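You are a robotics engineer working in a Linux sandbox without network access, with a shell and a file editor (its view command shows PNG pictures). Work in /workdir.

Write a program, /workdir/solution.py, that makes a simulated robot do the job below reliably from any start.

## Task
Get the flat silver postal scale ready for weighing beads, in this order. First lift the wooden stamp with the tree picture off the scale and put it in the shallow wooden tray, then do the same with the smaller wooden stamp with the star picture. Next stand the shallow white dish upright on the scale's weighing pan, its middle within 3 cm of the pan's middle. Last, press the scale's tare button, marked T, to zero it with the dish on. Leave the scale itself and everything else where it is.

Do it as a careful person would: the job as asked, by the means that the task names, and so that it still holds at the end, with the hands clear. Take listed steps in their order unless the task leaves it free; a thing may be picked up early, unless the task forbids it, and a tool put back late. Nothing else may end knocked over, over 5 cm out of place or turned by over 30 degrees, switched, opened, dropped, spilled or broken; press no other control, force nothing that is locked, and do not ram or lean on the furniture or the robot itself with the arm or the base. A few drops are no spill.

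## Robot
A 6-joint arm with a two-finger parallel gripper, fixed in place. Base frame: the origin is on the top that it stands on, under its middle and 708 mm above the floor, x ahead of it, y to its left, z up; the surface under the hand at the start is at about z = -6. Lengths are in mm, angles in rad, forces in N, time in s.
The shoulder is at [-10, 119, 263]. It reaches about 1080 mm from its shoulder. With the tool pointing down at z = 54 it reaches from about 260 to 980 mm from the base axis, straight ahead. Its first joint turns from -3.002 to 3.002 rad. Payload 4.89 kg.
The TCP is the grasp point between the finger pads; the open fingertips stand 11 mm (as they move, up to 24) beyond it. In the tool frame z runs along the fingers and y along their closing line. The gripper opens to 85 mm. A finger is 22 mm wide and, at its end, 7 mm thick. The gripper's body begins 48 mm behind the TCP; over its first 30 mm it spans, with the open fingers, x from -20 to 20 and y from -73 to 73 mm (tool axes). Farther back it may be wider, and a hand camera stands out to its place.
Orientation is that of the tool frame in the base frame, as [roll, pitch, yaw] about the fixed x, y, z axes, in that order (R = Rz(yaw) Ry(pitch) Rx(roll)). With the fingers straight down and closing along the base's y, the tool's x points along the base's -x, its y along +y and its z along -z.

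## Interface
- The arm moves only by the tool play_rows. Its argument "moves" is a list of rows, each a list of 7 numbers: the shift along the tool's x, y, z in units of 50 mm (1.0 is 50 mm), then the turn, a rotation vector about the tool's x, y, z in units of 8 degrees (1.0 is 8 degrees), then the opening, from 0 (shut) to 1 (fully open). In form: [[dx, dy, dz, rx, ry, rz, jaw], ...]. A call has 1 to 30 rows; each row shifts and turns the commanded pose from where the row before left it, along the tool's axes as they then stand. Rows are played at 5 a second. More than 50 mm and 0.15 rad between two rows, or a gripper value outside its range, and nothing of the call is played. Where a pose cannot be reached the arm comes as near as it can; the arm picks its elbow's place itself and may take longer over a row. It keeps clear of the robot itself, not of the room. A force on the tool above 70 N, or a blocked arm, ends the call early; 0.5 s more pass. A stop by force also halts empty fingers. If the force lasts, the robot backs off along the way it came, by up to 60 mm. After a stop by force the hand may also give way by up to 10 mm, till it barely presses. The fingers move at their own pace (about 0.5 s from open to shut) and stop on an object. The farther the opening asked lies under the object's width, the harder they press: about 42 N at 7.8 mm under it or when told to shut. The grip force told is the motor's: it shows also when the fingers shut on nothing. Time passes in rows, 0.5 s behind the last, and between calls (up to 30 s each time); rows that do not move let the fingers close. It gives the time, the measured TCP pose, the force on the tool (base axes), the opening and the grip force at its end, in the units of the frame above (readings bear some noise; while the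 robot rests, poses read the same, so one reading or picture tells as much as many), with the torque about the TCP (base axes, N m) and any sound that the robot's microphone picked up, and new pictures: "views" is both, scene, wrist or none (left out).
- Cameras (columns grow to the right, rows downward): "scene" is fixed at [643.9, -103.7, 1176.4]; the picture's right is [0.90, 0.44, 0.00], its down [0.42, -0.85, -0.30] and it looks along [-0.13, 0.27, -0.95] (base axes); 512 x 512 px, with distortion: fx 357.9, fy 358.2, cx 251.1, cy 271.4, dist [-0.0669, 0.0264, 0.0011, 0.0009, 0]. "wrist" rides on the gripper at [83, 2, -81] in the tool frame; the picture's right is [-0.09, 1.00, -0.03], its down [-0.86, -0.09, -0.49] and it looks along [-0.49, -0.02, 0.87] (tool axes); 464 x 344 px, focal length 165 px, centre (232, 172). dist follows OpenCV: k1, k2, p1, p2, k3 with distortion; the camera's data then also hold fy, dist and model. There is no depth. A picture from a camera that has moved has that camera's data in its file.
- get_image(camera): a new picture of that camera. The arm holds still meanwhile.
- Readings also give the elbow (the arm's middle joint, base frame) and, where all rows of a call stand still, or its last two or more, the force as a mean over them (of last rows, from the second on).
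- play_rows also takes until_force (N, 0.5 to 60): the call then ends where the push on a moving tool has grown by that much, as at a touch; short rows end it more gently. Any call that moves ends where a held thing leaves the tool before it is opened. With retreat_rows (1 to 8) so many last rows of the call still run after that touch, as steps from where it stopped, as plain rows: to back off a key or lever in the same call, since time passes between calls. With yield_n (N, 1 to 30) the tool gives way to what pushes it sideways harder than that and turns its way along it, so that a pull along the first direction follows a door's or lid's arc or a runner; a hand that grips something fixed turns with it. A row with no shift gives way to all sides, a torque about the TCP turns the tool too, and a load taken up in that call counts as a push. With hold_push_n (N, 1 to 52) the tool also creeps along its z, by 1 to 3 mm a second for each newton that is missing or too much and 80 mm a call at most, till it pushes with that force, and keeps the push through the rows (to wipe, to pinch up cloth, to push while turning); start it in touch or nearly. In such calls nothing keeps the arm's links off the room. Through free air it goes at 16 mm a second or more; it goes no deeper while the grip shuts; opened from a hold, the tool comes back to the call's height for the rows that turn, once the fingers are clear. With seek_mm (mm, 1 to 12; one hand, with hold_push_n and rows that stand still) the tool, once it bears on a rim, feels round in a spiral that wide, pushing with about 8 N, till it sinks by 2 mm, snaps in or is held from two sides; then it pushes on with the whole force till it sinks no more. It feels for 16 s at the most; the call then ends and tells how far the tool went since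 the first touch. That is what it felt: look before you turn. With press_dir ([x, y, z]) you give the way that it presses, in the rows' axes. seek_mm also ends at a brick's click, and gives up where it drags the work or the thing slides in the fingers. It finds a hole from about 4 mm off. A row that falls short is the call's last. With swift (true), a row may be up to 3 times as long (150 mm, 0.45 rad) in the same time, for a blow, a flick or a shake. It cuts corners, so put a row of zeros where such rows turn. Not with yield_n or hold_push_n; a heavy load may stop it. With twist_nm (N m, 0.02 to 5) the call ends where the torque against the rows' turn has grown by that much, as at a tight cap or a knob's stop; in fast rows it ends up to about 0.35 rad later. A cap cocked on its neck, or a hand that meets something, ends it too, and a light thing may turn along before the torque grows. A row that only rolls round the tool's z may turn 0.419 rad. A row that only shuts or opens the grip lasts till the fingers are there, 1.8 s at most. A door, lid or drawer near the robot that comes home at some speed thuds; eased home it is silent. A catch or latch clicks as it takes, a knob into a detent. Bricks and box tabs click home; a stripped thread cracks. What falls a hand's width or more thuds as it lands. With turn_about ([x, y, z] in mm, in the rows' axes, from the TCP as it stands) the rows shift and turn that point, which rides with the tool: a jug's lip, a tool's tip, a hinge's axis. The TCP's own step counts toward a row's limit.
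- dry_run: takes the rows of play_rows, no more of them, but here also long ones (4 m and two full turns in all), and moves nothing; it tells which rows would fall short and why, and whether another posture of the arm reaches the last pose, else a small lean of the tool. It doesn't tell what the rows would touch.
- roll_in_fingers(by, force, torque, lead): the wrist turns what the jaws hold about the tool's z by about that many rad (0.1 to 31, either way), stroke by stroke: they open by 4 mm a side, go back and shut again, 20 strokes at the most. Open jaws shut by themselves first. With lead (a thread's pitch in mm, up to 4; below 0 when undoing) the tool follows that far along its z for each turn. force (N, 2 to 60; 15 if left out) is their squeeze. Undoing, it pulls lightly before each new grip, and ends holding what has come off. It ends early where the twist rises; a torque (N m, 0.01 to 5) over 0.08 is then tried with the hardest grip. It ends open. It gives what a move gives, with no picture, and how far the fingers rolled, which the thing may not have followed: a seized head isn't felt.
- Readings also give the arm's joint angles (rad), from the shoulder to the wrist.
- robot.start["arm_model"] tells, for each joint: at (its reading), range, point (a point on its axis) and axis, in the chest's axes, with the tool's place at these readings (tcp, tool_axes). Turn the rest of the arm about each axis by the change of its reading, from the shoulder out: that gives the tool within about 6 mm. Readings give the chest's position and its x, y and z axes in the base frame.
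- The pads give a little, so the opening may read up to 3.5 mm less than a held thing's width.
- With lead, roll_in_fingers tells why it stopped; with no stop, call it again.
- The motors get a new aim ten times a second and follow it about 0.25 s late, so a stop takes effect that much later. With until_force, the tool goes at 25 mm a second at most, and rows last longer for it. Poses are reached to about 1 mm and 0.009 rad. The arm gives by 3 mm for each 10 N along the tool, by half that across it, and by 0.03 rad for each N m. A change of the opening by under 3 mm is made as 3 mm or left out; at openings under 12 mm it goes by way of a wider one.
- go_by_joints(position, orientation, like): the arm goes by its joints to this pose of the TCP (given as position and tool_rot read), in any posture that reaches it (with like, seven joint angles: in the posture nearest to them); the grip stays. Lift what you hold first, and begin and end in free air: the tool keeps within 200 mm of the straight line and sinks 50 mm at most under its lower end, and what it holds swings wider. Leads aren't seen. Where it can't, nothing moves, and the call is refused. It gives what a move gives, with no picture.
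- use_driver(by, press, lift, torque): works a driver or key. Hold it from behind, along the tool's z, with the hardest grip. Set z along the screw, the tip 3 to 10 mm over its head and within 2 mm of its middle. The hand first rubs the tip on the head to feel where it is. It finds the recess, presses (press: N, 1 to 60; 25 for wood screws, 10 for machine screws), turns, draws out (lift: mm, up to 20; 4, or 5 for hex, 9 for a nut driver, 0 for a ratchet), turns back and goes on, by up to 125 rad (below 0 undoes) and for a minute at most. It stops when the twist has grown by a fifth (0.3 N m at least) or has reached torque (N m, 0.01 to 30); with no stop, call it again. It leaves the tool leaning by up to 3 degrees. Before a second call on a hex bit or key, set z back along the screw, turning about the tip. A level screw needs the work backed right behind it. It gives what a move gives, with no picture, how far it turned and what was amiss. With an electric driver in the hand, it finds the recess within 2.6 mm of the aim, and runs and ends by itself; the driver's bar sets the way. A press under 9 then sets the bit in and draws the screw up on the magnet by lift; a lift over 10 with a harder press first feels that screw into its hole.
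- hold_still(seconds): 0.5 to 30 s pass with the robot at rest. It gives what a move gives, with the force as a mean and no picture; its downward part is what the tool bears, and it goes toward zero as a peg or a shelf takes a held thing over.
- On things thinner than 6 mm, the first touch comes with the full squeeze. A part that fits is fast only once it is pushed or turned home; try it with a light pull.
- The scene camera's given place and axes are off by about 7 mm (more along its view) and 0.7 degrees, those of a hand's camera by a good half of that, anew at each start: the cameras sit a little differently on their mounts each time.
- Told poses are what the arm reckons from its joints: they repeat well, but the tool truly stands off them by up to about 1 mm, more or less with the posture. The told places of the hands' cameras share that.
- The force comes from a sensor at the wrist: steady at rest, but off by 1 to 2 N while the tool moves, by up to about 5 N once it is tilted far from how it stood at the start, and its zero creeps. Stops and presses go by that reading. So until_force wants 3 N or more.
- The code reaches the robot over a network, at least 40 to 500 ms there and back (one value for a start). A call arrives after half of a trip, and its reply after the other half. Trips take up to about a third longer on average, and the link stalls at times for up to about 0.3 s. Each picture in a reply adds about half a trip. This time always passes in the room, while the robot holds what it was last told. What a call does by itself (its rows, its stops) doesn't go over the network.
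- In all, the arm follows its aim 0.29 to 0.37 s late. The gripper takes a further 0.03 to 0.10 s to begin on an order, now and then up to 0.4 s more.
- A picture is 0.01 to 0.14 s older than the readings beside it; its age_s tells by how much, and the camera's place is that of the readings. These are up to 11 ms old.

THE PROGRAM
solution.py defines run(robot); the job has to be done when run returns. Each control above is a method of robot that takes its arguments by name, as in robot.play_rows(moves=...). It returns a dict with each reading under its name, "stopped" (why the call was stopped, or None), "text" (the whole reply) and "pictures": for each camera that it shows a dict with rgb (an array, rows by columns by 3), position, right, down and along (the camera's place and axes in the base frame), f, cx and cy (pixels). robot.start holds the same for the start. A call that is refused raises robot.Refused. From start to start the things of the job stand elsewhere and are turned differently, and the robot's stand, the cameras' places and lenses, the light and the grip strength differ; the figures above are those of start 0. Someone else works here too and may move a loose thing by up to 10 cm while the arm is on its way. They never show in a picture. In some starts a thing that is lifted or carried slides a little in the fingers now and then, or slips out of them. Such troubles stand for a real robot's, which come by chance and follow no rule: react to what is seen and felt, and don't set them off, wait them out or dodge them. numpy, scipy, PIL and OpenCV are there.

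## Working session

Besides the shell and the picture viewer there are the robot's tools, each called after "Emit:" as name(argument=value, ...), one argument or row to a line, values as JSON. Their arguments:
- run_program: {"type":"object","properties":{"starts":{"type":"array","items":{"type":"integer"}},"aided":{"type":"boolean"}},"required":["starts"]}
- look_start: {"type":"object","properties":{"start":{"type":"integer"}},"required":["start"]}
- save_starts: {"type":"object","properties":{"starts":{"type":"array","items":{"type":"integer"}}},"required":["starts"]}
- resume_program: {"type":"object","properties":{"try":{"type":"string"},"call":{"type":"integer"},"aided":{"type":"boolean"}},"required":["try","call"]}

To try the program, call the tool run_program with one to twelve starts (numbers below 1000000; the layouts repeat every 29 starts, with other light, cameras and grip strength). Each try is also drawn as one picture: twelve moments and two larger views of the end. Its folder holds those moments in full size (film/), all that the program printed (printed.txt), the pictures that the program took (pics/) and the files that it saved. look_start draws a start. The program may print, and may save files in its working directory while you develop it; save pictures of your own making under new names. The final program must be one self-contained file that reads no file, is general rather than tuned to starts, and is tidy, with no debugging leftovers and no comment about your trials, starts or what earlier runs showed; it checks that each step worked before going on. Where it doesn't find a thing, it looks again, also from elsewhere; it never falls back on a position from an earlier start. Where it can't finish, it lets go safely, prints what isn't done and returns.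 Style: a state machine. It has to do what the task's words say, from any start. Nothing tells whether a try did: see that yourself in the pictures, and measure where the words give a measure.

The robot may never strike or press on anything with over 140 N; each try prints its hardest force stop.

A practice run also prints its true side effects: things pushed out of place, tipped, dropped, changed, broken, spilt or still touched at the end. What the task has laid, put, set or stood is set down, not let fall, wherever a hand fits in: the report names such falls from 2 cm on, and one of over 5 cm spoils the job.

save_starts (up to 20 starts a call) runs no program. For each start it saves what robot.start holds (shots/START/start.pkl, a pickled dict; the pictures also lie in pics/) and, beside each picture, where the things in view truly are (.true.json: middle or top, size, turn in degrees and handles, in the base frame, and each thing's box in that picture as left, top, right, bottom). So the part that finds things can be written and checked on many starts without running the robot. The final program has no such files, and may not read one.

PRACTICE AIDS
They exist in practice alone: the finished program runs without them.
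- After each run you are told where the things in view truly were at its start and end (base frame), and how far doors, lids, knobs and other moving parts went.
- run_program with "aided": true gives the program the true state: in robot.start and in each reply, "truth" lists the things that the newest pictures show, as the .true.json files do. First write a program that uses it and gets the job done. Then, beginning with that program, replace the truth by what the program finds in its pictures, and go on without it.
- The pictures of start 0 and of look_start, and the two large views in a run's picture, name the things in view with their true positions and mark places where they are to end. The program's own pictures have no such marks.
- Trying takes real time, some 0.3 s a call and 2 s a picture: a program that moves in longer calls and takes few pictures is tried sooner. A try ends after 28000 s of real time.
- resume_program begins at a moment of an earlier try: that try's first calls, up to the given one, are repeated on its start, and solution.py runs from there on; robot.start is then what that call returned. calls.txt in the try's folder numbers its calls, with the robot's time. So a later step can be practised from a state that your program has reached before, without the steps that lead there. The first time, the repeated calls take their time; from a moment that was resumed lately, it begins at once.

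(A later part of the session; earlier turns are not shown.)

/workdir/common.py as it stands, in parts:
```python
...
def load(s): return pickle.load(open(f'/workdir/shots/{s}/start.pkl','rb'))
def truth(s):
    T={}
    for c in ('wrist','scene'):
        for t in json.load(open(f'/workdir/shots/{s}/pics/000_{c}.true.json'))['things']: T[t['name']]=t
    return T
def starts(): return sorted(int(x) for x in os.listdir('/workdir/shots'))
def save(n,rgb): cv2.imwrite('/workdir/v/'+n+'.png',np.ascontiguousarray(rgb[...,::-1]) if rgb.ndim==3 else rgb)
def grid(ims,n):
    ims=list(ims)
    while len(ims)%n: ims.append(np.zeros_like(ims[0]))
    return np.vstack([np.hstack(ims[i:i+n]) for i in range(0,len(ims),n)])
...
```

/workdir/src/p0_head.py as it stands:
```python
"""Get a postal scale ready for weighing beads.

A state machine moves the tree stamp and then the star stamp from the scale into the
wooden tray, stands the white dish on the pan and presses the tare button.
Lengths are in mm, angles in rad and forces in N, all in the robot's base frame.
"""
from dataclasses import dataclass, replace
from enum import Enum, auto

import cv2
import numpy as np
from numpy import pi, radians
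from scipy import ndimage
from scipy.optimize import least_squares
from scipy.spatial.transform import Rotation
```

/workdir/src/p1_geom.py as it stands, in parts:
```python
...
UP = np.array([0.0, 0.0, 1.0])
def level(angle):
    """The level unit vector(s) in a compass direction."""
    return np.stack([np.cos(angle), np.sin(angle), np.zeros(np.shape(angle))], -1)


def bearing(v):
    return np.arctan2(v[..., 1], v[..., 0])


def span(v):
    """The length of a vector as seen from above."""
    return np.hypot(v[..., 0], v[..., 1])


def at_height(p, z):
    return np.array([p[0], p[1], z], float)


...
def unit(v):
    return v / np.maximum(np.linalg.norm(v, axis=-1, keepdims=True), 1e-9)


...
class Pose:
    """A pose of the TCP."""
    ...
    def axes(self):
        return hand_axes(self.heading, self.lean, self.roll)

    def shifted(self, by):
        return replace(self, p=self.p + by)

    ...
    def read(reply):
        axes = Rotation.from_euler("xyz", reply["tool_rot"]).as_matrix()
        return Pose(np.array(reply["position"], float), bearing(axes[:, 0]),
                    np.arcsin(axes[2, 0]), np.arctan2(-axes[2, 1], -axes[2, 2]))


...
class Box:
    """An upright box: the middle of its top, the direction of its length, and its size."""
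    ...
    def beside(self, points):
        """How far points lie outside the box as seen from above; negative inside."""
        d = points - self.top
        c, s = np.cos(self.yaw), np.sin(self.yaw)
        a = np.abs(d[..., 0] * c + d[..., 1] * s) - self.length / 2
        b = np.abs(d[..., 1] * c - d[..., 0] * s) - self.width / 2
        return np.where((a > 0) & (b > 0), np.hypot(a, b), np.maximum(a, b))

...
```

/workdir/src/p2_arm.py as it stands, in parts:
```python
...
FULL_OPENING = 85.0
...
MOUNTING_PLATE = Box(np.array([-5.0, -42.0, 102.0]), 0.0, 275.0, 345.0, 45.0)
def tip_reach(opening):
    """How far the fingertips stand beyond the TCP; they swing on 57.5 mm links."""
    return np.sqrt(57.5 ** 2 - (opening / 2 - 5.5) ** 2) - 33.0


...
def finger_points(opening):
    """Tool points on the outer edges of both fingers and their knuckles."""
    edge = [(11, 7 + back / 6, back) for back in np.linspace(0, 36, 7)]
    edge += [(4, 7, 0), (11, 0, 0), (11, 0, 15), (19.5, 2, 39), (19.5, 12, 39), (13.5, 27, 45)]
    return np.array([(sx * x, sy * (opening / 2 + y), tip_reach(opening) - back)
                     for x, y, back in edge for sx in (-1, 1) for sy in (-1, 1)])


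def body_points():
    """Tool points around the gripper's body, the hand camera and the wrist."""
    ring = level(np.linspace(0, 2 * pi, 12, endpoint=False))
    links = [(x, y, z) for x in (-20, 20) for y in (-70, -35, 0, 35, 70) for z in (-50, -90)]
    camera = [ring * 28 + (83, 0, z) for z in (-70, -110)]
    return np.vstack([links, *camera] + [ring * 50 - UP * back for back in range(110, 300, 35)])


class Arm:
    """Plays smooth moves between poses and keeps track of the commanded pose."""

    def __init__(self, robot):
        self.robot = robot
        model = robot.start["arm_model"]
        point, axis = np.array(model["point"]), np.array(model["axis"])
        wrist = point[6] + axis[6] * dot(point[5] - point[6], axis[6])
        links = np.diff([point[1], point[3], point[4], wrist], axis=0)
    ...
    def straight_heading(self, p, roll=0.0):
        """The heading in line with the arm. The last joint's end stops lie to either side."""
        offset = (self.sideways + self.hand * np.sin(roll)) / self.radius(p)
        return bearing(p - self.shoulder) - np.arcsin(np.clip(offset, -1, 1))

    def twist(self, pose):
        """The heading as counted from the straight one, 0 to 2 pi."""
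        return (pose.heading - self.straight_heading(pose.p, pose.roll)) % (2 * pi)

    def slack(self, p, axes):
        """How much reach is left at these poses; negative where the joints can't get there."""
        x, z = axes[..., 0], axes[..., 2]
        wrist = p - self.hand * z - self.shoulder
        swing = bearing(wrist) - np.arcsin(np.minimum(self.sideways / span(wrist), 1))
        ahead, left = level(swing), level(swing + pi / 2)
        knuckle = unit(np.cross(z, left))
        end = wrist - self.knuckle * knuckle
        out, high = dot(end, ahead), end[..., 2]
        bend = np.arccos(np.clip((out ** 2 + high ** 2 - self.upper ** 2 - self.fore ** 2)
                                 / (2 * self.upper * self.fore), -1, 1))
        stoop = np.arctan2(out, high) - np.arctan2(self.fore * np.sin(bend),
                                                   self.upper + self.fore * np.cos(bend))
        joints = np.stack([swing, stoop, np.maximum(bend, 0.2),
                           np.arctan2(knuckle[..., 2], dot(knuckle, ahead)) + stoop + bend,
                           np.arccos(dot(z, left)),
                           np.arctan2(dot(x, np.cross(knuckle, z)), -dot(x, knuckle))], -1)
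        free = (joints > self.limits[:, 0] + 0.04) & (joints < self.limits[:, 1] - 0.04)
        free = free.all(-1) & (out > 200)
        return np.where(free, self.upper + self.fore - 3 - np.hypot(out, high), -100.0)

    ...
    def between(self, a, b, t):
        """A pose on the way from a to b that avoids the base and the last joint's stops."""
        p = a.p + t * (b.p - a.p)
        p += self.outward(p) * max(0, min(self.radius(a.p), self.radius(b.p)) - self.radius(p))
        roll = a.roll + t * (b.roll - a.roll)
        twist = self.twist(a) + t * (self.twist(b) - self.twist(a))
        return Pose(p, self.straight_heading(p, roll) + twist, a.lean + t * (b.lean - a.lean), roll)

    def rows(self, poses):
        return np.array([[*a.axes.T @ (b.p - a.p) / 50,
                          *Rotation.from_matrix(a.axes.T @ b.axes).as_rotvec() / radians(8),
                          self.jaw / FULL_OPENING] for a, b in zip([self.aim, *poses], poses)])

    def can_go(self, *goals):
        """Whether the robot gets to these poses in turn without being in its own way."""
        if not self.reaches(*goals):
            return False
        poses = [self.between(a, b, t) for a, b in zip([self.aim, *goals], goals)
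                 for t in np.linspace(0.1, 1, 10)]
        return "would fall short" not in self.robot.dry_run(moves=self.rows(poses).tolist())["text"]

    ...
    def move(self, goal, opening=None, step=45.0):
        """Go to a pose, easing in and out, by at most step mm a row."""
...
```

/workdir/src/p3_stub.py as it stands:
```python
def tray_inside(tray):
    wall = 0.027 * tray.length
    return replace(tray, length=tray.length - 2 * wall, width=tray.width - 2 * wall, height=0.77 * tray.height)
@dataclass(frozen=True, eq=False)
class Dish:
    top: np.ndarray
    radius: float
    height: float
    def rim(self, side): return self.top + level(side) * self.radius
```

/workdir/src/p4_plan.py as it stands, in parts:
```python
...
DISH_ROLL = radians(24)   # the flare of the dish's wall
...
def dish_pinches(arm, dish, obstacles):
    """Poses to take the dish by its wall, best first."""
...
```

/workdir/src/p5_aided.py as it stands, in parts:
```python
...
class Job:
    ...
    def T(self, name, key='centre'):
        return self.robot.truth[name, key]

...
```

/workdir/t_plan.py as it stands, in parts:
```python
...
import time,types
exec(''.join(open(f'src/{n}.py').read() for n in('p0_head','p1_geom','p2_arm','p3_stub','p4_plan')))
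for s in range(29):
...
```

Emit:
run_program(
  starts=[21,7,20,22,23,4],
  aided=true,
)

```text
start 21: the program crashed; ended at 103 s after 79 calls; force stops 0; side effects: none; picture: runs/009_start21/film.png
truly, at the start (base frame, mm): tree stamp middle [475.0, -407.0, 20.0], turned 98.0 degrees; wooden stamp tray top [1066.0, -136.0, -3.0], turned 140.0 degrees; star stamp middle [559.0, -473.0, 20.0], turned -129.0 degrees; bead dish middle [154.0, -196.0, 6.0], turned 96.0 degrees; postal scale pan top [529.0, -426.0, 9.0], turned -60.0 degrees; postal scale tare button middle [468.0, -523.0, 10.0], slid to -0.0 (shut 0.0, open 2.0); white wrapping paper middle [435.0, 38.0, 11.0]; large cellophane bag middle [463.0, 32.0, 10.0]; paper gift bag middle [446.0, 46.0, 4.0]; joy stamp middle [650.0, -85.0, 8.0], turned -105.0 degrees; humbug stamp middle [639.0, -34.0, 6.0], turned -155.0 degrees; postal scale middle [514.0, -435.0, 0.0], turned -60.0 degrees; glass craft board middle [566.0, 107.0, -6.0], turned -43.0 degrees; gingerbread stamp middle [703.0, 18.0, 32.0], turned -143.0 degrees; holly stamp middle [690.0, 19.0, 9.0], turned -103.0 degrees; brown chipboard tag middle [726.0, -271.0, -8.0], turned -52.0 degrees
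truly, at the end (base frame, mm): tree stamp middle [1089.0, -127.0, 8.0], turned 93.0 degrees; wooden stamp tray top [1066.0, -136.0, -3.0], turned 140.0 degrees; star stamp middle [1011.0, -97.0, 8.0], turned -86.0 degrees; bead dish middle [154.0, -196.0, 6.0], turned 96.0 degrees; postal scale pan top [529.0, -426.0, 9.0], turned -60.0 degrees; postal scale tare button middle [468.0, -523.0, 10.0], slid to -0.0 (shut 0.0, open 2.0); postal scale middle [514.0, -435.0, 0.0], turned -60.0 degrees; white wrapping paper middle [435.0, 38.0, 11.0]; large cellophane bag middle [463.0, 32.0, 10.0]; paper gift bag middle [446.0, 46.0, 4.0]
truly, parts that move: postal scale tare button slides from 0 (shut) to 2 (open) mm: -0 at the start, -0 to -0 on the way, -0 at the end; video light switch turns from -12 (shut) to 12 (open) degrees: 12 at the start, 12 to 12 on the way, 12 at the end; mailing box right flap turns from 0 (shut) to 106 (open) degrees: 106 at the start, 106 to 106 on the way, 106 at the end
MOVED tree stamp [ 475. -407.   32.] [ 462. -450.   32.]
tree stamp bite 17.0 twist 1.22 opening 71.0
room 20.0 set at [ 0.5  0.4 -0.2] 55.5
star stamp bite 17.0 twist 0.28 opening 53.0
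room 20.0 set at [ 1.  -0.  -0.2] 36.9
no pinch
no pinch
no pinch
no pinch
no pinch
no pinch
no pinch
no pinch
no pinch
no pinch
no pinch
no pinch
no pinch
no pinch
no pinch
no pinch
Traceback (most recent call last):
  File "solution.py", line 679, in run
    try: _run(r)
         ~~~~^^^
  File "solution.py", line 659, in run
    state = getattr(job, state.name.lower())()
  File "solution.py", line 601, in pick_dish
    pose = next(p for p in dish_pinches(arm, dish, [MOUNTING_PLATE, self.box('postal scale')]) if arm.can_go(p.shifted(-50 * p.axes[:, 2]), p) or print('no pinch'))
StopIteration

start 7: the program ran to its end; ended at 145 s after 88 calls; force stops 0; side effects: none; picture: runs/009_start7/film.png
truly, at the start (base frame, mm): tree stamp middle [577.0, -336.0, 31.0], turned 173.0 degrees; wooden stamp tray top [1197.0, -7.0, 6.0], turned -40.0 degrees; star stamp middle [562.0, -461.0, 31.0], turned -165.0 degrees; bead dish middle [286.0, -159.0, 16.0], turned 121.0 degrees; postal scale pan top [546.0, -376.0, 18.0], turned -36.0 degrees; postal scale tare button middle [530.0, -497.0, 20.0], slid to -0.0 (shut 0.0, open 2.0); joy stamp middle [666.0, -5.0, 18.0], turned -101.0 degrees; humbug stamp middle [650.0, 49.0, 16.0], turned -151.0 degrees; gingerbread stamp middle [715.0, 108.0, 43.0], turned -139.0 degrees; brown chipboard tag middle [751.0, -218.0, 1.0], turned 13.0 degrees; holly stamp middle [702.0, 108.0, 19.0], turned -99.0 degrees; red ink pad lid middle [852.0, -116.0, 15.0], turned -50.0 degrees; red ink pad middle [852.0, -116.0, 8.0], turned -50.0 degrees; small cellophane bag middle [754.0, 110.0, 17.0]; large cellophane bag middle [459.0, 107.0, 20.0]; bauble stamp middle [774.0, 134.0, 19.0], turned -47.0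 degrees
truly, at the end (base frame, mm): tree stamp middle [1135.0, 21.0, 18.0], turned -175.0 degrees; wooden stamp tray top [1197.0, -7.0, 6.0], turned -40.0 degrees; star stamp middle [1074.0, 15.0, 18.0], turned -130.0 degrees; bead dish middle [546.0, -377.0, 35.0], turned 137.0 degrees; postal scale pan top [546.0, -376.0, 18.0], turned -36.0 degrees; postal scale tare button middle [530.0, -497.0, 20.0], slid to -0.0 (shut 0.0, open 2.0); postal scale middle [536.0, -392.0, 9.0], turned -36.0 degrees; brown chipboard tag middle [751.0, -218.0, 1.0], turned 13.0 degrees; ink mixing tile middle [864.0, -420.0, 3.0], turned -31.0 degrees; cream chipboard tag middle [872.0, -278.0, 1.0], turned -46.0 degrees
truly, parts that move: postal scale tare button slides from 0 (shut) to 2 (open) mm: -0 at the start, -0 to 1.8 on the way, -0 at the end; small spray bottle trigger turns from 0 (shut) to 20 (open) degrees: -0 at the start, -0 to -0 on the way, -0 at the end; mailing box right flap turns from 0 (shut) to 106 (open) degrees: 106 at the start, 106 to 106 on the way, 106 at the end; video light switch turns from -12 (shut) to 12 (open) degrees: 12 at the start, 12 to 12 on the way, 12 at the end
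tree stamp bite 10.0 twist 0.7 opening 82.0
room 4.2 set at [ 0.5  0.2 -0.1] 65.9
star stamp bite 10.0 twist 1.23 opening 55.0
room 4.8 set at [ 0.5  0.1 -0.4] 39.1
dish width 5.5 tilt 2
dish set at [ 2.2 -1.  -0.9] 5.5 3
dish off [ 0. -1. 33.] 0
press [-1.1  0.8 -2.3] click [0.3, 1.3, 2.0]

start 20: the program crashed; ended at 106 s after 61 calls; force stops 0; side effects: none; picture: runs/009_start20/film.png
truly, at the start (base frame, mm): tree stamp middle [430.0, -13.0, 21.0], turned 143.0 degrees; wooden stamp tray top [836.0, 625.0, -2.0], turned -9.0 degrees; star stamp middle [552.0, 8.0, 21.0], turned 94.0 degrees; bead dish middle [207.0, 117.0, 7.0], turned 5.0 degrees; postal scale pan top [494.0, 34.0, 10.0], turned -12.0 degrees; postal scale tare button middle [525.0, -75.0, 11.0], slid to -0.0 (shut 0.0, open 2.0); postal scale middle [491.0, 17.0, 1.0], turned -12.0 degrees
truly, at the end (base frame, mm): tree stamp middle [901.0, 624.0, 9.0], turned 137.0 degrees; wooden stamp tray top [836.0, 625.0, -2.0], turned -9.0 degrees; star stamp middle [811.0, 613.0, 9.0], turned 138.0 degrees; bead dish middle [207.0, 117.0, 7.0], turned 5.0 degrees; postal scale pan top [494.0, 34.0, 10.0], turned -12.0 degrees; postal scale tare button middle [525.0, -75.0, 11.0], slid to -0.0 (shut 0.0, open 2.0); large cellophane bag middle [184.0, 356.0, 11.0]; white wrapping paper middle [159.0, 343.0, 12.0]; paper gift bag middle [163.0, 356.0, 5.0]; joy stamp middle [401.0, 382.0, 9.0], turned -66.0 degrees; postal scale middle [491.0, 17.0, 1.0], turned -12.0 degrees; humbug stamp middle [360.0, 414.0, 7.0], turned -116.0 degrees; brown chipboard tag middle [568.0, 260.0, -7.0], turned -34.0 degrees; glass craft board middle [216.0, 477.0, -5.0],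 turned -4.0 degrees; gingerbread stamp middle [378.0, 495.0, 33.0], turned -104.0 degrees; small cellophane bag middle [406.0, 517.0, 8.0]
truly, parts that move: postal scale tare button slides from 0 (shut) to 2 (open) mm: -0 at the start, -0 to -0 on the way, -0 at the end; small spray bottle trigger turns from 0 (shut) to 20 (open) degrees: -0 at the start, -0 to -0 on the way, -0 at the end; video light switch turns from -12 (shut) to 12 (open) degrees: 12 at the start, 12 to 12 on the way, 12 at the end; bottom left small parts cabinet drawer slides from 0 (shut) to 120 (open) mm: 0 at the start, 0 to 0 on the way, 0 at the end; third left small parts cabinet drawer slides from 0 (shut) to 120 (open) mm: 0 at the start, 0 to 0 on the way, 0 at the end
no view 10 0 False
no view 10 20 False
no view 10 -20 False
no view 10 40 False
no view 10 -40 False
UNREACHABLE Pose(p=array([441.76284374, -21.86393854,  78.63566263]), heading=np.float64(0.5847110136010847), lean=np.float64(0.7330382858376184), roll=0.0)
STOP None [463.4  38.3  79.3] [441.76284374 -21.86393854  78.63566263] 85.1 None
MOVED tree stamp [430. -13.  32.] [490.  37.  32.]
tree stamp bite 17.0 twist 1.2 opening 71.0
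in hand [ 0.4 -0.5 -0.5] 5
room 20.0 set at [ 0.8 -0.2  4.5] 54.9
star stamp bite 17.0 twist 0.34 opening 53.0
room 20.0 set at [ 0.5 -0.7  0.2] 36.4
no view 180 0 False
no view 180 20 False
no view 180 -20 False
no view 180 40 False
no view 180 -40 False
no view 180 70 False
no view 180 -70 False
no view 180 110 False
no view 180 -110 False
no view 180 150 False
Traceback (most recent call last):
  File "solution.py", line 679, in run
    try: _run(r)
         ~~~~^^^
  File "solution.py", line 659, in run
    state = getattr(job, state.name.lower())()
  File "solution.py", line 595, in find_dish
    self.look_from(self.viewpoint(self.dish().top, 220, twist, lean))
    ~~~~~~~~~~~~~~^^^^^^^^^^^^^^^^^^^^^^^^^^^^^^^^^^^^^^^^^^^^^^^^^^^
  File "solution.py", line 481, in look_from
    self.go(pose, FULL_OPENING)
    ~~~~~~~^^^^^^^^^^^^^^^^^^^^
  File "solution.py", line 493, in go
    if not arm.reaches(goal): print('UNREACHABLE', goal)
           ~~~~~~~~~~~^^^^^^
  File "solution.py", line 225, in reaches
    return all(self.slack(pose.p, pose.axes) >= 0 for pose in poses)
  File "solution.py", line 225, in <genexpr>
    return all(self.slack(pose.p, pose.axes) >= 0 for pose in poses)
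                          ^^^^^^
AttributeError: 'NoneType' object has no attribute 'p'

start 22: the program ran to its end; ended at 158 s after 89 calls; force stops 0; side effects: none; picture: runs/009_start22/film.png
truly, at the start (base frame, mm): tree stamp middle [806.0, -286.0, 28.0], turned 100.0 degrees; wooden stamp tray top [1104.0, 404.0, 2.0], turned -9.0 degrees; star stamp middle [946.0, -243.0, 28.0], turned -152.0 degrees; bead dish middle [441.0, -244.0, 13.0], turned 119.0 degrees; postal scale pan top [884.0, -245.0, 15.0], turned -22.0 degrees; large cellophane bag middle [515.0, 124.0, 17.0]; white wrapping paper middle [487.0, 110.0, 19.0]; paper gift bag middle [491.0, 124.0, 10.0]; glass craft board middle [550.0, 261.0, -1.0], turned -4.0 degrees; heart ribbon middle [280.0, 385.0, 17.0]; mailing box front flap middle [609.0, 506.0, 105.0], turned to 116.0 degrees (shut 0.0, open 116.0); gingerbread stamp middle [730.0, 281.0, 41.0], turned -103.0 degrees; ribbon spool middle [327.0, 475.0, 14.0], turned 111.0 degrees; humbug stamp middle [711.0, 191.0, 13.0], turned -116.0 degrees; holly stamp middle [718.0, 273.0, 16.0], turned -64.0 degrees; red marker cap middle [189.0, 312.0, 4.0], turned -86.0 degrees
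truly, at the end (base frame, mm): tree stamp middle [1057.0, 393.0, 15.0], turned 116.0 degrees; wooden stamp tray top [1104.0, 404.0, 2.0], turned -9.0 degrees; star stamp middle [993.0, 374.0, 15.0], turned -152.0 degrees; bead dish middle [884.0, -250.0, 32.0], turned 165.0 degrees; postal scale pan top [884.0, -245.0, 15.0], turned -22.0 degrees; postal scale tare button middle [898.0, -371.0, 17.0], slid to -0.0 (shut 0.0, open 2.0); postal scale middle [877.0, -263.0, 6.0], turned -22.0 degrees; brown chipboard tag middle [971.0, 67.0, -3.0], turned -14.0 degrees; ink mixing tile middle [1175.0, -111.0, 0.0], turned -21.0 degrees; cream chipboard tag middle [1123.0, 56.0, -3.0], turned 17.0 degrees; joy stamp middle [757.0, 156.0, 15.0], turned -66.0 degrees; red ink pad lid middle [955.0, 188.0, 12.0], turned -10.0 degrees; humbug stamp middle [711.0, 191.0, 13.0], turned -116.0 degrees
truly, parts that move: mailing box front flap turns from 0 (shut) to 116 (open) degrees: 116 at the start, 116 to 116 on the way, 116 at the end; postal scale tare button slides from 0 (shut) to 2 (open) mm: -0 at the start, -0 to 1.5 on the way, -0 at the end; mailing box right flap turns from 0 (shut) to 106 (open) degrees: 106 at the start, 106 to 106 on the way, 106 at the end
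tree stamp bite 17.0 twist 0.73 opening 77.0
in hand [ 0.3 -0.2 -1.1] 3
room 9.9 set at [1.5 0.4 4.4] 61.2
star stamp bite 17.0 twist 0.91 opening 57.0
room 10.5 set at [-0.2  0.8  0.7] 40.9
dish width 4.4 tilt 2
dish set at [ 1.4 -0.3  4. ] 4.4 3
no view 181.55240923741238 0 False
no view 181.55240923741238 20 False
no view 181.55240923741238 -20 False
no view 181.55240923741238 40 False
no view 181.55240923741238 -40 False
no view 181.55240923741238 70 False
no view 181.55240923741238 -70 False
no view 181.55240923741238 0 False
no view 181.55240923741238 20 False
no view 181.55240923741238 -20 False
no view 181.55240923741238 40 False
no view 181.55240923741238 -40 False
dish off [ 0. -5. 34.] 0
UNREACHABLE Pose(p=array([ 895.4011833 , -374.4912952 ,   94.25752791]), heading=np.float64(4.072500582137115), lean=np.float64(0.2617993877991494), roll=0.0)
STOP None [ 898.1 -348.   103.5] [ 895.4011833  -374.4912952    94.25752791] 0.0 None
UNREACHABLE Pose(p=array([ 895.4011833 , -374.4912952 ,   52.25752791]), heading=np.float64(4.072500582137115), lean=np.float64(0.2617993877991494), roll=0.0)
press [-0.9  1.5 -2.4] click [0.1, -0.2, 2.3]
UNREACHABLE Pose(p=array([ 895.4011833 , -374.4912952 ,   94.25752791]), heading=np.float64(4.072500582137115), lean=np.float64(0.2617993877991494), roll=0.0)
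no view 181.55240923741238 0 False
no view 181.55240923741238 20 False
no view 181.55240923741238 -20 False
no view 181.55240923741238 40 False
no view 181.55240923741238 -40 False
no view 181.55240923741238 70 False
no view 181.55240923741238 -70 True

start 23: the program ran to its end; ended at 156 s after 90 calls; force stops 0; side effects: none; picture: runs/009_start23/film.png
truly, at the start (base frame, mm): tree stamp middle [620.0, -528.0, 24.0], turned -22.0 degrees; wooden stamp tray top [1177.0, -193.0, 1.0], turned -50.0 degrees; star stamp middle [517.0, -470.0, 24.0], turned 131.0 degrees; bead dish middle [357.0, -209.0, 10.0], turned -133.0 degrees; postal scale pan top [582.0, -496.0, 13.0], turned -56.0 degrees; postal scale tare button middle [529.0, -595.0, 14.0], slid to -0.0 (shut 0.0, open 2.0); postal scale middle [568.0, -505.0, 4.0], turned -56.0 degrees
truly, at the end (base frame, mm): tree stamp middle [1126.0, -158.0, 12.0], turned -93.0 degrees; star stamp middle [1066.0, -157.0, 12.0], turned 130.0 degrees; bead dish middle [579.0, -497.0, 28.0], turned -117.0 degrees; postal scale pan top [582.0, -496.0, 13.0], turned -56.0 degrees; postal scale tare button middle [529.0, -595.0, 14.0], slid to -0.0 (shut 0.0, open 2.0); postal scale middle [568.0, -505.0, 4.0], turned -56.0 degrees; brown chipboard tag middle [767.0, -392.0, -4.0], turned -71.0 degrees; cream chipboard tag middle [870.0, -439.0, -4.0], turned -87.0 degrees; ink mixing tile middle [936.0, -627.0, -1.0], turned -41.0 degrees; joy stamp middle [731.0, -178.0, 12.0], turned -107.0 degrees; red ink pad lid middle [878.0, -284.0, 9.0], turned -44.0 degrees
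truly, parts that move: postal scale tare button slides from 0 (shut) to 2 (open) mm: -0 at the start, -0 to 1.5 on the way, -0 at the end; mailing box right flap turns from 0 (shut) to 106 (open) degrees: 106 at the start, 106 to 106 on the way, 106 at the end
tree stamp bite 10.0 twist 2.15 opening 70.0
room 3.3 set at [ 0.8 -1.  -0.1] 54.3
star stamp bite 10.0 twist 1.74 opening 52.0
room 4.3 set at [ 1.  -0.2 -0.2] 36.0
dish width 4.8 tilt 1
dish set at [-0.9 -1.4 -2.6] 4.8 2
dish off [-3. -1. 29.] 0
press [-0.4  0.3 -2.5] click [0.5, 0.5, 3.1]

start 4: the program ran to its end; ended at 138 s after 88 calls; force stops 0; side effects: none; picture: runs/009_start4/film.png
truly, at the start (base frame, mm): tree stamp middle [553.0, -1.0, 26.0], turned -51.0 degrees; wooden stamp tray top [753.0, 752.0, 0.0], turned -82.0 degrees; star stamp middle [655.0, 18.0, 26.0], turned 59.0 degrees; bead dish middle [343.0, -54.0, 10.0], turned -157.0 degrees; postal scale pan top [574.0, 60.0, 13.0], turned 23.0 degrees; postal scale tare button middle [671.0, -19.0, 14.0], slid to -0.0 (shut 0.0, open 2.0); postal scale middle [581.0, 42.0, 3.0], turned 23.0 degrees; brown chipboard tag middle [612.0, 365.0, -5.0], turned -27.0 degrees; joy stamp middle [400.0, 426.0, 13.0], turned -58.0 degrees; cream chipboard tag middle [748.0, 320.0, -5.0], turned -39.0 degrees
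truly, at the end (base frame, mm): tree stamp middle [744.0, 782.0, 13.0], turned -31.0 degrees; wooden stamp tray top [753.0, 752.0, 0.0], turned -82.0 degrees; star stamp middle [807.0, 682.0, 13.0], turned 52.0 degrees; bead dish middle [572.0, 59.0, 30.0], turned -128.0 degrees; postal scale pan top [574.0, 60.0, 13.0], turned 23.0 degrees; postal scale tare button middle [671.0, -19.0, 14.0], slid to -0.0 (shut 0.0, open 2.0); postal scale middle [581.0, 42.0, 3.0], turned 23.0 degrees; ink mixing tile middle [894.0, 207.0, -2.0], turned -17.0 degrees; cream chipboard tag middle [748.0, 320.0, -5.0], turned -39.0 degrees; brown chipboard tag middle [612.0, 365.0, -5.0], turned -27.0 degrees
truly, parts that move: postal scale tare button slides from 0 (shut) to 2 (open) mm: -0 at the start, -0 to 0.5 on the way, -0 at the end; video light switch turns from -12 (shut) to 12 (open) degrees: 12 at the start, 12 to 12 on the way, 12 at the end; mailing box right flap turns from 0 (shut) to 106 (open) degrees: 106 at the start, 106 to 106 on the way, 106 at the end
no view 10 0 False
tree stamp bite 17.0 twist 1.0 opening 76.0
room 20.0 set at [1.7 0.2 0.4] 60.4
star stamp bite 17.0 twist 1.24 opening 56.0
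room 20.0 set at [-0.2  0.5  0.8] 40.0
dish width 6.4 tilt 2
dish set at [-0.2  0.4 -2.1] 6.4 2
dish off [-2. -1. 33.] 0
press [-0.9 -0.3 -1.9] click [-1.4, 0.0, 4.8]
```

```bash
cd /workdir; cat > src/ex5.py <<'E'
def run(robot):
    import pickle
    arm=Arm(robot);print(arm.aim)
    dish=Dish(np.array([154.,-196,21]),48,30)
    def dry(*goals):
        poses=[arm.between(a,b,t) for a,b in zip([arm.aim,*goals],goals) for t in np.linspace(.1,1,10)]
        return robot.dry_run(moves=arm.rows(poses).tolist())
    for p in dish_pinches(arm,dish,[MOUNTING_PLATE])[:3]:
        r=dry(p.shifted(-50*p.axes[:,2]),p);print(p.p.round(),round(arm.twist(p),2),round(p.roll,1),r['text'][:260])
    print(r.keys())
    arm.move(Pose(np.array([450.,-200,200]),2.5,0));print(dry(arm.aim.shifted(UP))['text'])
    rng=np.random.default_rng(0);out=[]
    for i in range(500):
        p=at_height(arm.shoulder+level(rng.uniform(-1.25,.8))*rng.uniform(180,520),rng.uniform(30,220))
        g=Pose(p,arm.straight_heading(p)+rng.uniform(.3,6),*((rng.uniform(0,.75),0) if i%3 else (0,rng.choice([-1,1])*DISH_ROLL)))
        out.append((g.p,g.heading,g.lean,g.roll,dry(g)['text']))
    pickle.dump(out,open('dry.pkl','wb'))
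E
cd src; cat p0_head.py p1_geom.py p2_arm.py p3_stub.py p4_plan.py ex5.py > ../solution.py
```

```text
(no output)
```

Emit:
resume_program(
  try="runs/009_start21",
  call=63,
)

```text
start 21: the program ran to its end; ended at 173 s after 505 calls; force stops 0; side effects: none; picture: runs/010_start21/film.png
truly, at the start (base frame, mm): tree stamp middle [475.0, -407.0, 20.0], turned 98.0 degrees; wooden stamp tray top [1066.0, -136.0, -3.0], turned 140.0 degrees; star stamp middle [559.0, -473.0, 20.0], turned -129.0 degrees; bead dish middle [154.0, -196.0, 6.0], turned 96.0 degrees; postal scale pan top [529.0, -426.0, 9.0], turned -60.0 degrees; postal scale tare button middle [468.0, -523.0, 10.0], slid to -0.0 (shut 0.0, open 2.0); white wrapping paper middle [435.0, 38.0, 11.0]; large cellophane bag middle [463.0, 32.0, 10.0]; paper gift bag middle [446.0, 46.0, 4.0]; joy stamp middle [650.0, -85.0, 8.0], turned -105.0 degrees; humbug stamp middle [639.0, -34.0, 6.0], turned -155.0 degrees; postal scale middle [514.0, -435.0, 0.0], turned -60.0 degrees; glass craft board middle [566.0, 107.0, -6.0], turned -43.0 degrees; gingerbread stamp middle [703.0, 18.0, 32.0], turned -143.0 degrees; holly stamp middle [690.0, 19.0, 9.0], turned -103.0 degrees; brown chipboard tag middle [726.0, -271.0, -8.0], turned -52.0 degrees
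truly, at the end (base frame, mm): tree stamp middle [1089.0, -127.0, 8.0], turned 93.0 degrees; wooden stamp tray top [1066.0, -136.0, -3.0], turned 140.0 degrees; star stamp middle [1011.0, -97.0, 8.0], turned -86.0 degrees; bead dish middle [154.0, -196.0, 6.0], turned 96.0 degrees; postal scale pan top [529.0, -426.0, 9.0], turned -60.0 degrees; postal scale tare button middle [468.0, -523.0, 10.0], slid to -0.0 (shut 0.0, open 2.0); joy stamp middle [650.0, -85.0, 8.0], turned -105.0 degrees; large cellophane bag middle [463.0, 32.0, 10.0]; white wrapping paper middle [435.0, 38.0, 11.0]; postal scale middle [514.0, -435.0, 0.0], turned -60.0 degrees; paper gift bag middle [446.0, 46.0, 4.0]; humbug stamp middle [639.0, -34.0, 6.0], turned -155.0 degrees; brown chipboard tag middle [726.0, -271.0, -8.0], turned -52.0 degrees; gingerbread stamp middle [703.0, 18.0, 32.0], turned -143.0 degrees; holly stamp middle [690.0, 19.0, 9.0], turned -103.0 degrees; glass craft board middle [566.0, 107.0, -6.0], turned -43.0 degrees
truly, parts that move: postal scale tare button slides from 0 (shut) to 2 (open) mm: -0 at the start, -0 to -0 on the way, -0 at the end; video light switch turns from -12 (shut) to 12 (open) degrees: 12 at the start, 12 to 12 on the way, 12 at the end; mailing box right flap turns from 0 (shut) to 106 (open) degrees: 106 at the start, 106 to 106 on the way, 106 at the end
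Pose(p=array([ 203.9, -257.4,  147.8]), heading=np.float64(2.016), lean=np.float64(0.20700000000000002), roll=np.float64(0.0005926535897932257))
[ 200. -208.   28.] 3.47 0.4 would fall short: row 18, 19, 20 (row 18: the arm would meet the robot's body; short by 3.0 mm and 0.0 rad; no clear posture reaches the last pose from here; it does with the tool turned by [0.07, 0.244, 0.0] rad about the base axes)
[ 195. -220.   28.] 3.19 0.4 would fall short: row 18, 19, 20 (row 18: the arm would meet the robot's body; short by 5.0 mm and 0.0 rad; no clear posture reaches the last pose from here; it does with the tool turned by [0.122, 0.227, 0.0] rad about the base axes)
[ 200. -208.   28.] 5.57 -0.4 would fall short: row 19, 20 (row 19: the arm would meet the robot's body; short by 8.0 mm and 0.0 rad; no clear posture reaches the last pose from here; it does with the tool turned by [-0.122, 0.227, 0.07] rad about the base axes)
dict_keys(['stopped', 'text', 'would fall short', 'pictures'])
every row is in reach
```

```bash
cd /workdir; cat > t_dry.py <<'E'
from common import *
import time,types,re,collections
exec(''.join(open(f'src/{n}.py').read() for n in('p0_head','p1_geom','p2_arm','p3_stub','p4_plan')))
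arm=Arm(types.SimpleNamespace(start=load(21)))
D=pickle.load(open('runs/010_start21/dry.pkl','rb'));rows=[]
for p,h,l,r,t in D:
    g=Pose(p,h,l,r);z=g.axes[:,2];w=p-arm.hand*z-arm.shoulder
    sw=bearing(w)-np.arcsin(min(arm.sideways/span(w),1));kn=unit(np.cross(z,level(sw+pi/2)));e=w-100*kn
    why=re.search(r'row \d+: ([^;(]*)',t);P=p+np.vstack([finger_points(85),body_points()])@g.axes.T
    pl=np.hypot(np.maximum(MOUNTING_PLATE.beside(P),0),np.maximum(P[:,2]-102,0)).min()
    rows.append((int(e@level(sw)),int(e[2]),int(pl),round(float(z@level(sw+pi/2)),1),round(float(kn[2]),1),why.group(1) if why else 'ok'))
print(collections.Counter(r[-1] for r in rows))
for lo in range(40,320,20):
    R=[r for r in rows if lo<=r[0]<lo+20 and r[2]>60];print(lo,sum(r[-1]=='ok' for r in R),len(R),end=' | ')
print()
for lo in range(0,100,10):
    R=[r for r in rows if lo<=r[2]<lo+10 and r[0]>170];print(lo,sum(r[-1]=='ok' for r in R),len(R),end=' | ')
print([r[:-1] for r in rows if r[0]>170 and r[2]>50 and r[-1]!='ok'])
L=pickle.load(open('runs/009_start4/log.pkl','rb'));W=[l for l in L if l['camera']=='wrist']
print([l['label'] for l in W])
save('a',cv2.resize(grid([l['pic']['rgb'] for l in W[1:]],5),None,fx=.75,fy=.75,interpolation=cv2.INTER_AREA))
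E
python3 t_dry.py
```

```text
Counter({'ok': 406, "the arm would meet the robot's body": 93, 'joint 6 at its end ': 1})
40 0 5 | 60 3 8 | 80 4 14 | 100 4 12 | 120 3 15 | 140 23 24 | 160 22 25 | 180 20 20 | 200 27 27 | 220 16 16 | 240 29 29 | 260 31 31 | 280 31 31 | 300 28 28 | 
0 0 2 | 10 0 1 | 20 5 5 | 30 0 0 | 40 2 2 | 50 3 3 | 60 4 4 | 70 9 9 | 80 10 10 | 90 3 4 | [(174, 208, 93, 0.2, -0.4), (179, 74, 153, -0.4, 0.0)]
['START', 'FIND_SCALE', 'FIND_SCALE', 'FIND_SCALE', 'FIND_TRAY', 'FIND_TRAY', 'PICK_STAMP', 'PICK_STAMP', 'PLACE_STAMP', 'PLACE_STAMP', 'CHECK_STAMP', 'CHECK_STAMP', 'PICK_STAMP', 'PICK_STAMP', 'PLACE_STAMP', 'PLACE_STAMP', 'CHECK_STAMP', 'CHECK_STAMP', 'FIND_DISH', 'FIND_DISH', 'PICK_DISH', 'PICK_DISH', 'PLACE_DISH', 'CHECK_DISH', 'CHECK_DISH', 'CHECK_ZERO']
```

View /workdir/v/a.png

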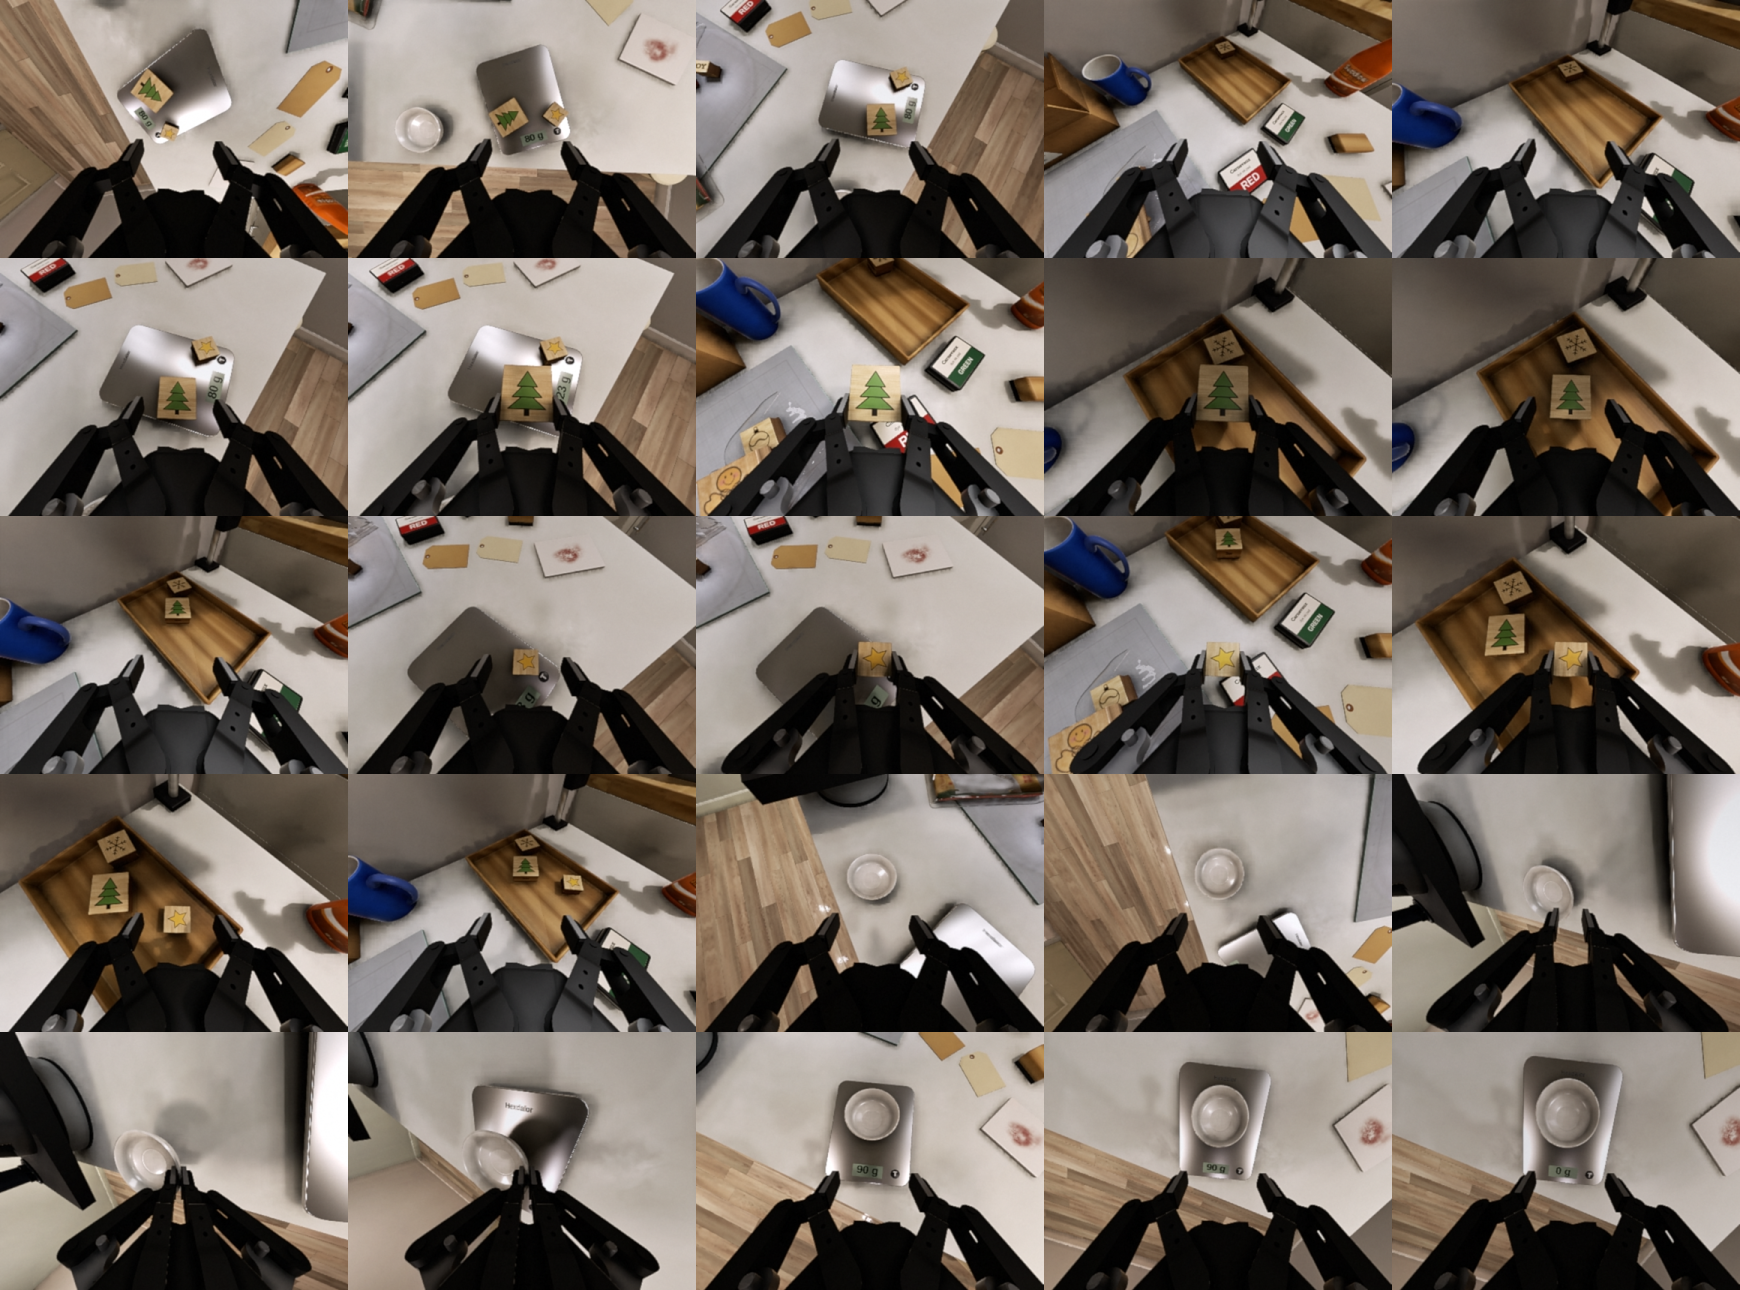

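```bash
cd /workdir; cat > src/p3a_view.py <<'E'
# --------------------------------------------------------------------------- cameras

def grid(middle, half, step=1.0, yaw=0.0):
    """A level square of points; columns run along yaw, rows to the left of it."""
    ticks = np.arange(-int(half / step), int(half / step) + 1) * step
    return middle + ticks[None, :, None] * level(yaw) + ticks[:, None, None] * level(yaw + pi / 2)


def table_colour(rgb):
    """The colour of the white table, which makes up the brightest part of a picture."""
    pixels = cv2.blur(rgb, (5, 5))[::2, ::2].reshape(-1, 3).astype(np.float32)
    pixels = pixels[pixels.max(1) < 250]
    pale = pixels.min(1)
    return np.median(pixels[pale >= np.percentile(pale, 85)], axis=0)


def tones(rgb):
    """Lightness, redness against green and yellowness against blue, as logarithms."""
    r, g, b = np.moveaxis(np.log(rgb + 0.04), -1, 0)
    return (r + g + b) / 3, r - g, (r + g) / 2 - b


class View:
    """A white-balanced picture with its camera. What the hand covers is left out (NaN)."""

    def __init__(self, picture, white=None, hand=None, opening=FULL_OPENING):
        self.picture, self.hand, self.opening = picture, hand, opening
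        self.white = table_colour(picture["rgb"]) if white is None else white
        self.correct(np.zeros(6))

    def corrected_camera(self, fix):
        """The camera's place and axes, shifted and turned by fix on its mount."""
        axes = np.column_stack([self.picture[name] for name in ("right", "down", "along")])
        return (self.picture["position"] + axes @ fix[:3],
                axes @ Rotation.from_rotvec(fix[3:]).as_matrix())

    def correct(self, fix):
        self.position, self.axes = self.corrected_camera(fix)
        self.rgb = self.picture["rgb"].astype(np.float32) / self.white
        if self.hand is not None:
            covered = np.zeros(self.rgb.shape[:2], np.uint8)
            for part in hand_parts(self.opening):
                corners = self.project(self.hand.p + part @ self.hand.axes.T)
                cv2.fillConvexPoly(covered, cv2.convexHull(corners.round().astype(np.int32)), 1)
            self.rgb[cv2.dilate(covered, np.ones((3, 3))) > 0] = np.nan

    def project(self, points):
        x, y, z = np.moveaxis((points - self.position) @ self.axes, -1, 0)
        x, y = np.clip([x, y] / np.maximum(z, 1e-3), -4, 4)
        camera = self.picture
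        k1, k2, p1, p2, k3 = camera["dist"] if camera.get("dist") is not None else np.zeros(5)
        r2 = x * x + y * y
        stretch = 1 + r2 * (k1 + r2 * (k2 + r2 * k3)) + 2 * (p1 * y + p2 * x)
        return np.stack([camera["cx"] - 0.5 + camera["f"] * (x * stretch + p2 * r2),
                         camera["cy"] - 0.5 + camera.get("fy", camera["f"]) * (y * stretch + p1 * r2)], -1)

    def sample(self, points):
        """The colours seen at a two-dimensional array of points."""
        return cv2.remap(self.rgb, self.project(points).astype(np.float32), None,
                         cv2.INTER_LINEAR, borderValue=(np.nan,) * 3)

    def tones(self, points):
        return tones(self.sample(points))

    def slide(self, point, z):
        """The point at height z that looks the same as this one."""
        ray = point - self.position
        return self.position + ray * (z - self.position[2]) / ray[..., 2:]


E
python3 - <<'E'
s=open('/workdir/src/p2_arm.py').read()
s=s.replace('''class Arm:''','''def hand_parts(opening):
    """Convex parts of the hand, as tool points, that stand in the hand camera's view."""
    tip, y = tip_reach(opening), opening / 2
    outlines = [[(11, y, tip), (11, y + 7, tip), (11, y, tip - 38), (13, y + 14, tip - 38)],
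                [(13, y + 8, tip - 22), (13, y + 33, tip - 48), (13, y + 4, tip - 50)],
                [(20, y + 1, tip - 40), (20, y + 15, tip - 42), (20, 6, -72), (20, 22, -84)],
                [(14, y + 16, tip - 48), (14, y + 33, tip - 48), (20, 45, -92), (20, 75, -92)],
                [(25, 0, -58), (25, 30, -58), (38, 0, -72), (38, 36, -80), (38, 0, -95),
                 (38, 70, -95)]]
    return [np.vstack([np.multiply(outline, (x, side, 1)) for x in (-1, 1)])
            for outline in outlines for side in (-1, 1)]


class Arm:''').replace("(out > 200)","(out > 150)")
s=s.replace('''"would fall short" not in self.robot.dry_run(moves=self.rows(poses).tolist())["text"]''','''"fall short" not in self.robot.dry_run(moves=self.rows(poses).tolist())["text"]''')
open('/workdir/src/p2_arm.py','w').write(s)
E
cat > dev.py <<'E'
from common import *
import common,time,types,warnings,sys
tile=common.grid
np.set_printoptions(precision=2,suppress=True,linewidth=170)
for n in ('p0_head','p1_geom','p2_arm','p3a_view','p3b_scale','p3c_stamp','p3d_tray','p3e_dish','p4_plan'):
    if os.path.exists(f'src/{n}.py'): exec(compile(open(f'src/{n}.py').read(),f'src/{n}.py','exec'))
def logs(pat='*'):
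    for f in sorted(glob.glob(f'runs/{pat}/log.pkl')):
        L=pickle.load(open(f,'rb'))
        if 'label' in L[0] and L[0]['truth']: yield f.split('/')[1],L
def views(L,fix=None):
    W=[l for l in L if l['camera']=='wrist' and l['label']!='START'];wh=table_colour(np.vstack([l['pic']['rgb'] for l in W[:3]]))
    for l in W:
        l['v']=View(l['pic'],wh,Pose.read(l['reply']),l['reply']['gripper_width'])
        if fix is not None:l['v'].correct(fix)
    return W
def tbox(t): return Box(at_height(t['centre'],t['foot_top_z'][1]),radians(t['yaw']),*t['size'])
def ttray(t):
    k=t['size'][0]/262;return Box(np.array(t['top'])+UP*20*k,radians(t['yaw']),277*k,185*k,26*k)
def u8(x,g=200): return np.where(np.isnan(x),np.array([255,0,255]) if x.ndim==3 else 0,np.clip(x*g,0,255)).astype(np.uint8)
E
cat > t_col.py <<'E'
from dev import *
import collections
S=collections.defaultdict(list)
def add(n,v,p,h):
    t=np.array(v.tones(grid(np.array(p,float),h))).reshape(3,-1)
    if not np.isnan(t).any():S[n].append(np.median(t,1))
def do(c,v,T,which):
    p=T['postal scale pan'];k=p['size'][0]/135;y=radians(p['yaw']);pan=np.array(p['top']);tr=ttray(T['wooden stamp tray'])
    if 's' in which and 'tree stamp' in T and 'star stamp' in T:
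        b=tbox(T['tree stamp']);add(c+'tree',v,b.top,5);add(c+'wood',v,b.top+level(b.yaw)*17+level(b.yaw+pi/2)*18,2);add(c+'star',v,tbox(T['star stamp']).top,3)
        add(c+'disp',v,pan-level(y+pi/2)*97*k,10)
    if 't' in which: add(c+'tray',v,tr.top,30);add(c+'wall',v,tr.top+unit(at_height(tr.top,0)+level(bearing(tr.top)+1.57)*800)*330,10);add(c+'snow',v,tr.top+level(tr.yaw)*-91.8*k+level(tr.yaw+pi/2)*46.9*k,15)
    if 'd' in which and 'bead dish' in T: add(c+'dish',v,T['bead dish']['centre'],20)
ims=[]
for n,L in logs():
    W=views(L);T={k[0]:v for k,v in W[2]['truth'].items() if k!=('wooden stamp tray','centre')}
    do('w ',W[1]['v'],T,'s');do('w ',W[2]['v'],T,'s');do('w ',W[4]['v'],T,'t');print(n,W[0]['v'].white)
    ims+=[u8(W[4]['v'].rgb),u8(W[min(15,len(W)-1)]['v'].rgb)]
for s in starts(): do('s ',View(load(s)['pictures']['scene']),truth(s),'std')
for k,v in S.items(): print(k,len(v),*np.percentile(v,[8,50,92],axis=0).T)
save('a',cv2.resize(tile(ims[:2]+ims[4:],4),None,fx=.7,fy=.7,interpolation=cv2.INTER_AREA))
E
python3 t_col.py
```

```text
008_start18 [186. 202. 198.]
008_start21 [222. 214. 203.]
008_start3 [182. 175. 165.]
009_start20 [186. 191. 169.]
009_start21 [220. 212. 201.]
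009_start22 [156. 150. 132.]
009_start23 [196. 183. 178.]
009_start4 [207. 198. 192.]
009_start7 [178. 180. 178.]
w tree 18 [-1.38 -1.07 -0.86] [-0.32 -0.26 -0.22] [0.48 0.61 0.73]
w wood 18 [-0.67 -0.42 -0.23] [0.13 0.16 0.19] [0.32 0.41 0.45]
w star 18 [-0.76 -0.62 -0.35] [0.18 0.23 0.3 ] [0.78 0.94 1.37]
w disp 18 [-0.95 -0.7  -0.46] [-0.13 -0.1  -0.08] [0.03 0.06 0.09]
w tray 9 [-1.25 -1.03 -0.65] [0.23 0.31 0.36] [0.52 0.66 0.83]
w wall 9 [-1.08 -1.   -0.77] [0.02 0.06 0.11] [0.06 0.09 0.13]
w snow 9 [-0.82 -0.61 -0.21] [0.1  0.17 0.21] [0.3  0.38 0.5 ]
s tree 60 [-1.2  -0.87 -0.28] [-0.21  0.    0.15] [0.31 0.49 0.66]
s wood 60 [-1.34 -0.46 -0.19] [-0.14  0.11  0.17] [0.11 0.33 0.65]
s star 60 [-0.97 -0.46 -0.27] [0.08 0.16 0.24] [0.16 0.36 0.81]
s disp 60 [-1.14 -0.71 -0.35] [-0.1  -0.05  0.04] [0.02 0.07 0.14]
s tray 60 [-1.21 -0.82 -0.5 ] [0.21 0.27 0.33] [0.44 0.58 0.72]
s wall 44 [-2.57 -0.7  -0.31] [-0.04  0.02  0.06] [-0.06  0.03  0.11]
s snow 60 [-1.78 -0.72 -0.18] [0.05 0.14 0.24] [0.04 0.33 0.5 ]
s dish 60 [-0.36 -0.07  0.09] [-0.02  0.01  0.02] [-0.02  0.01  0.04]
```

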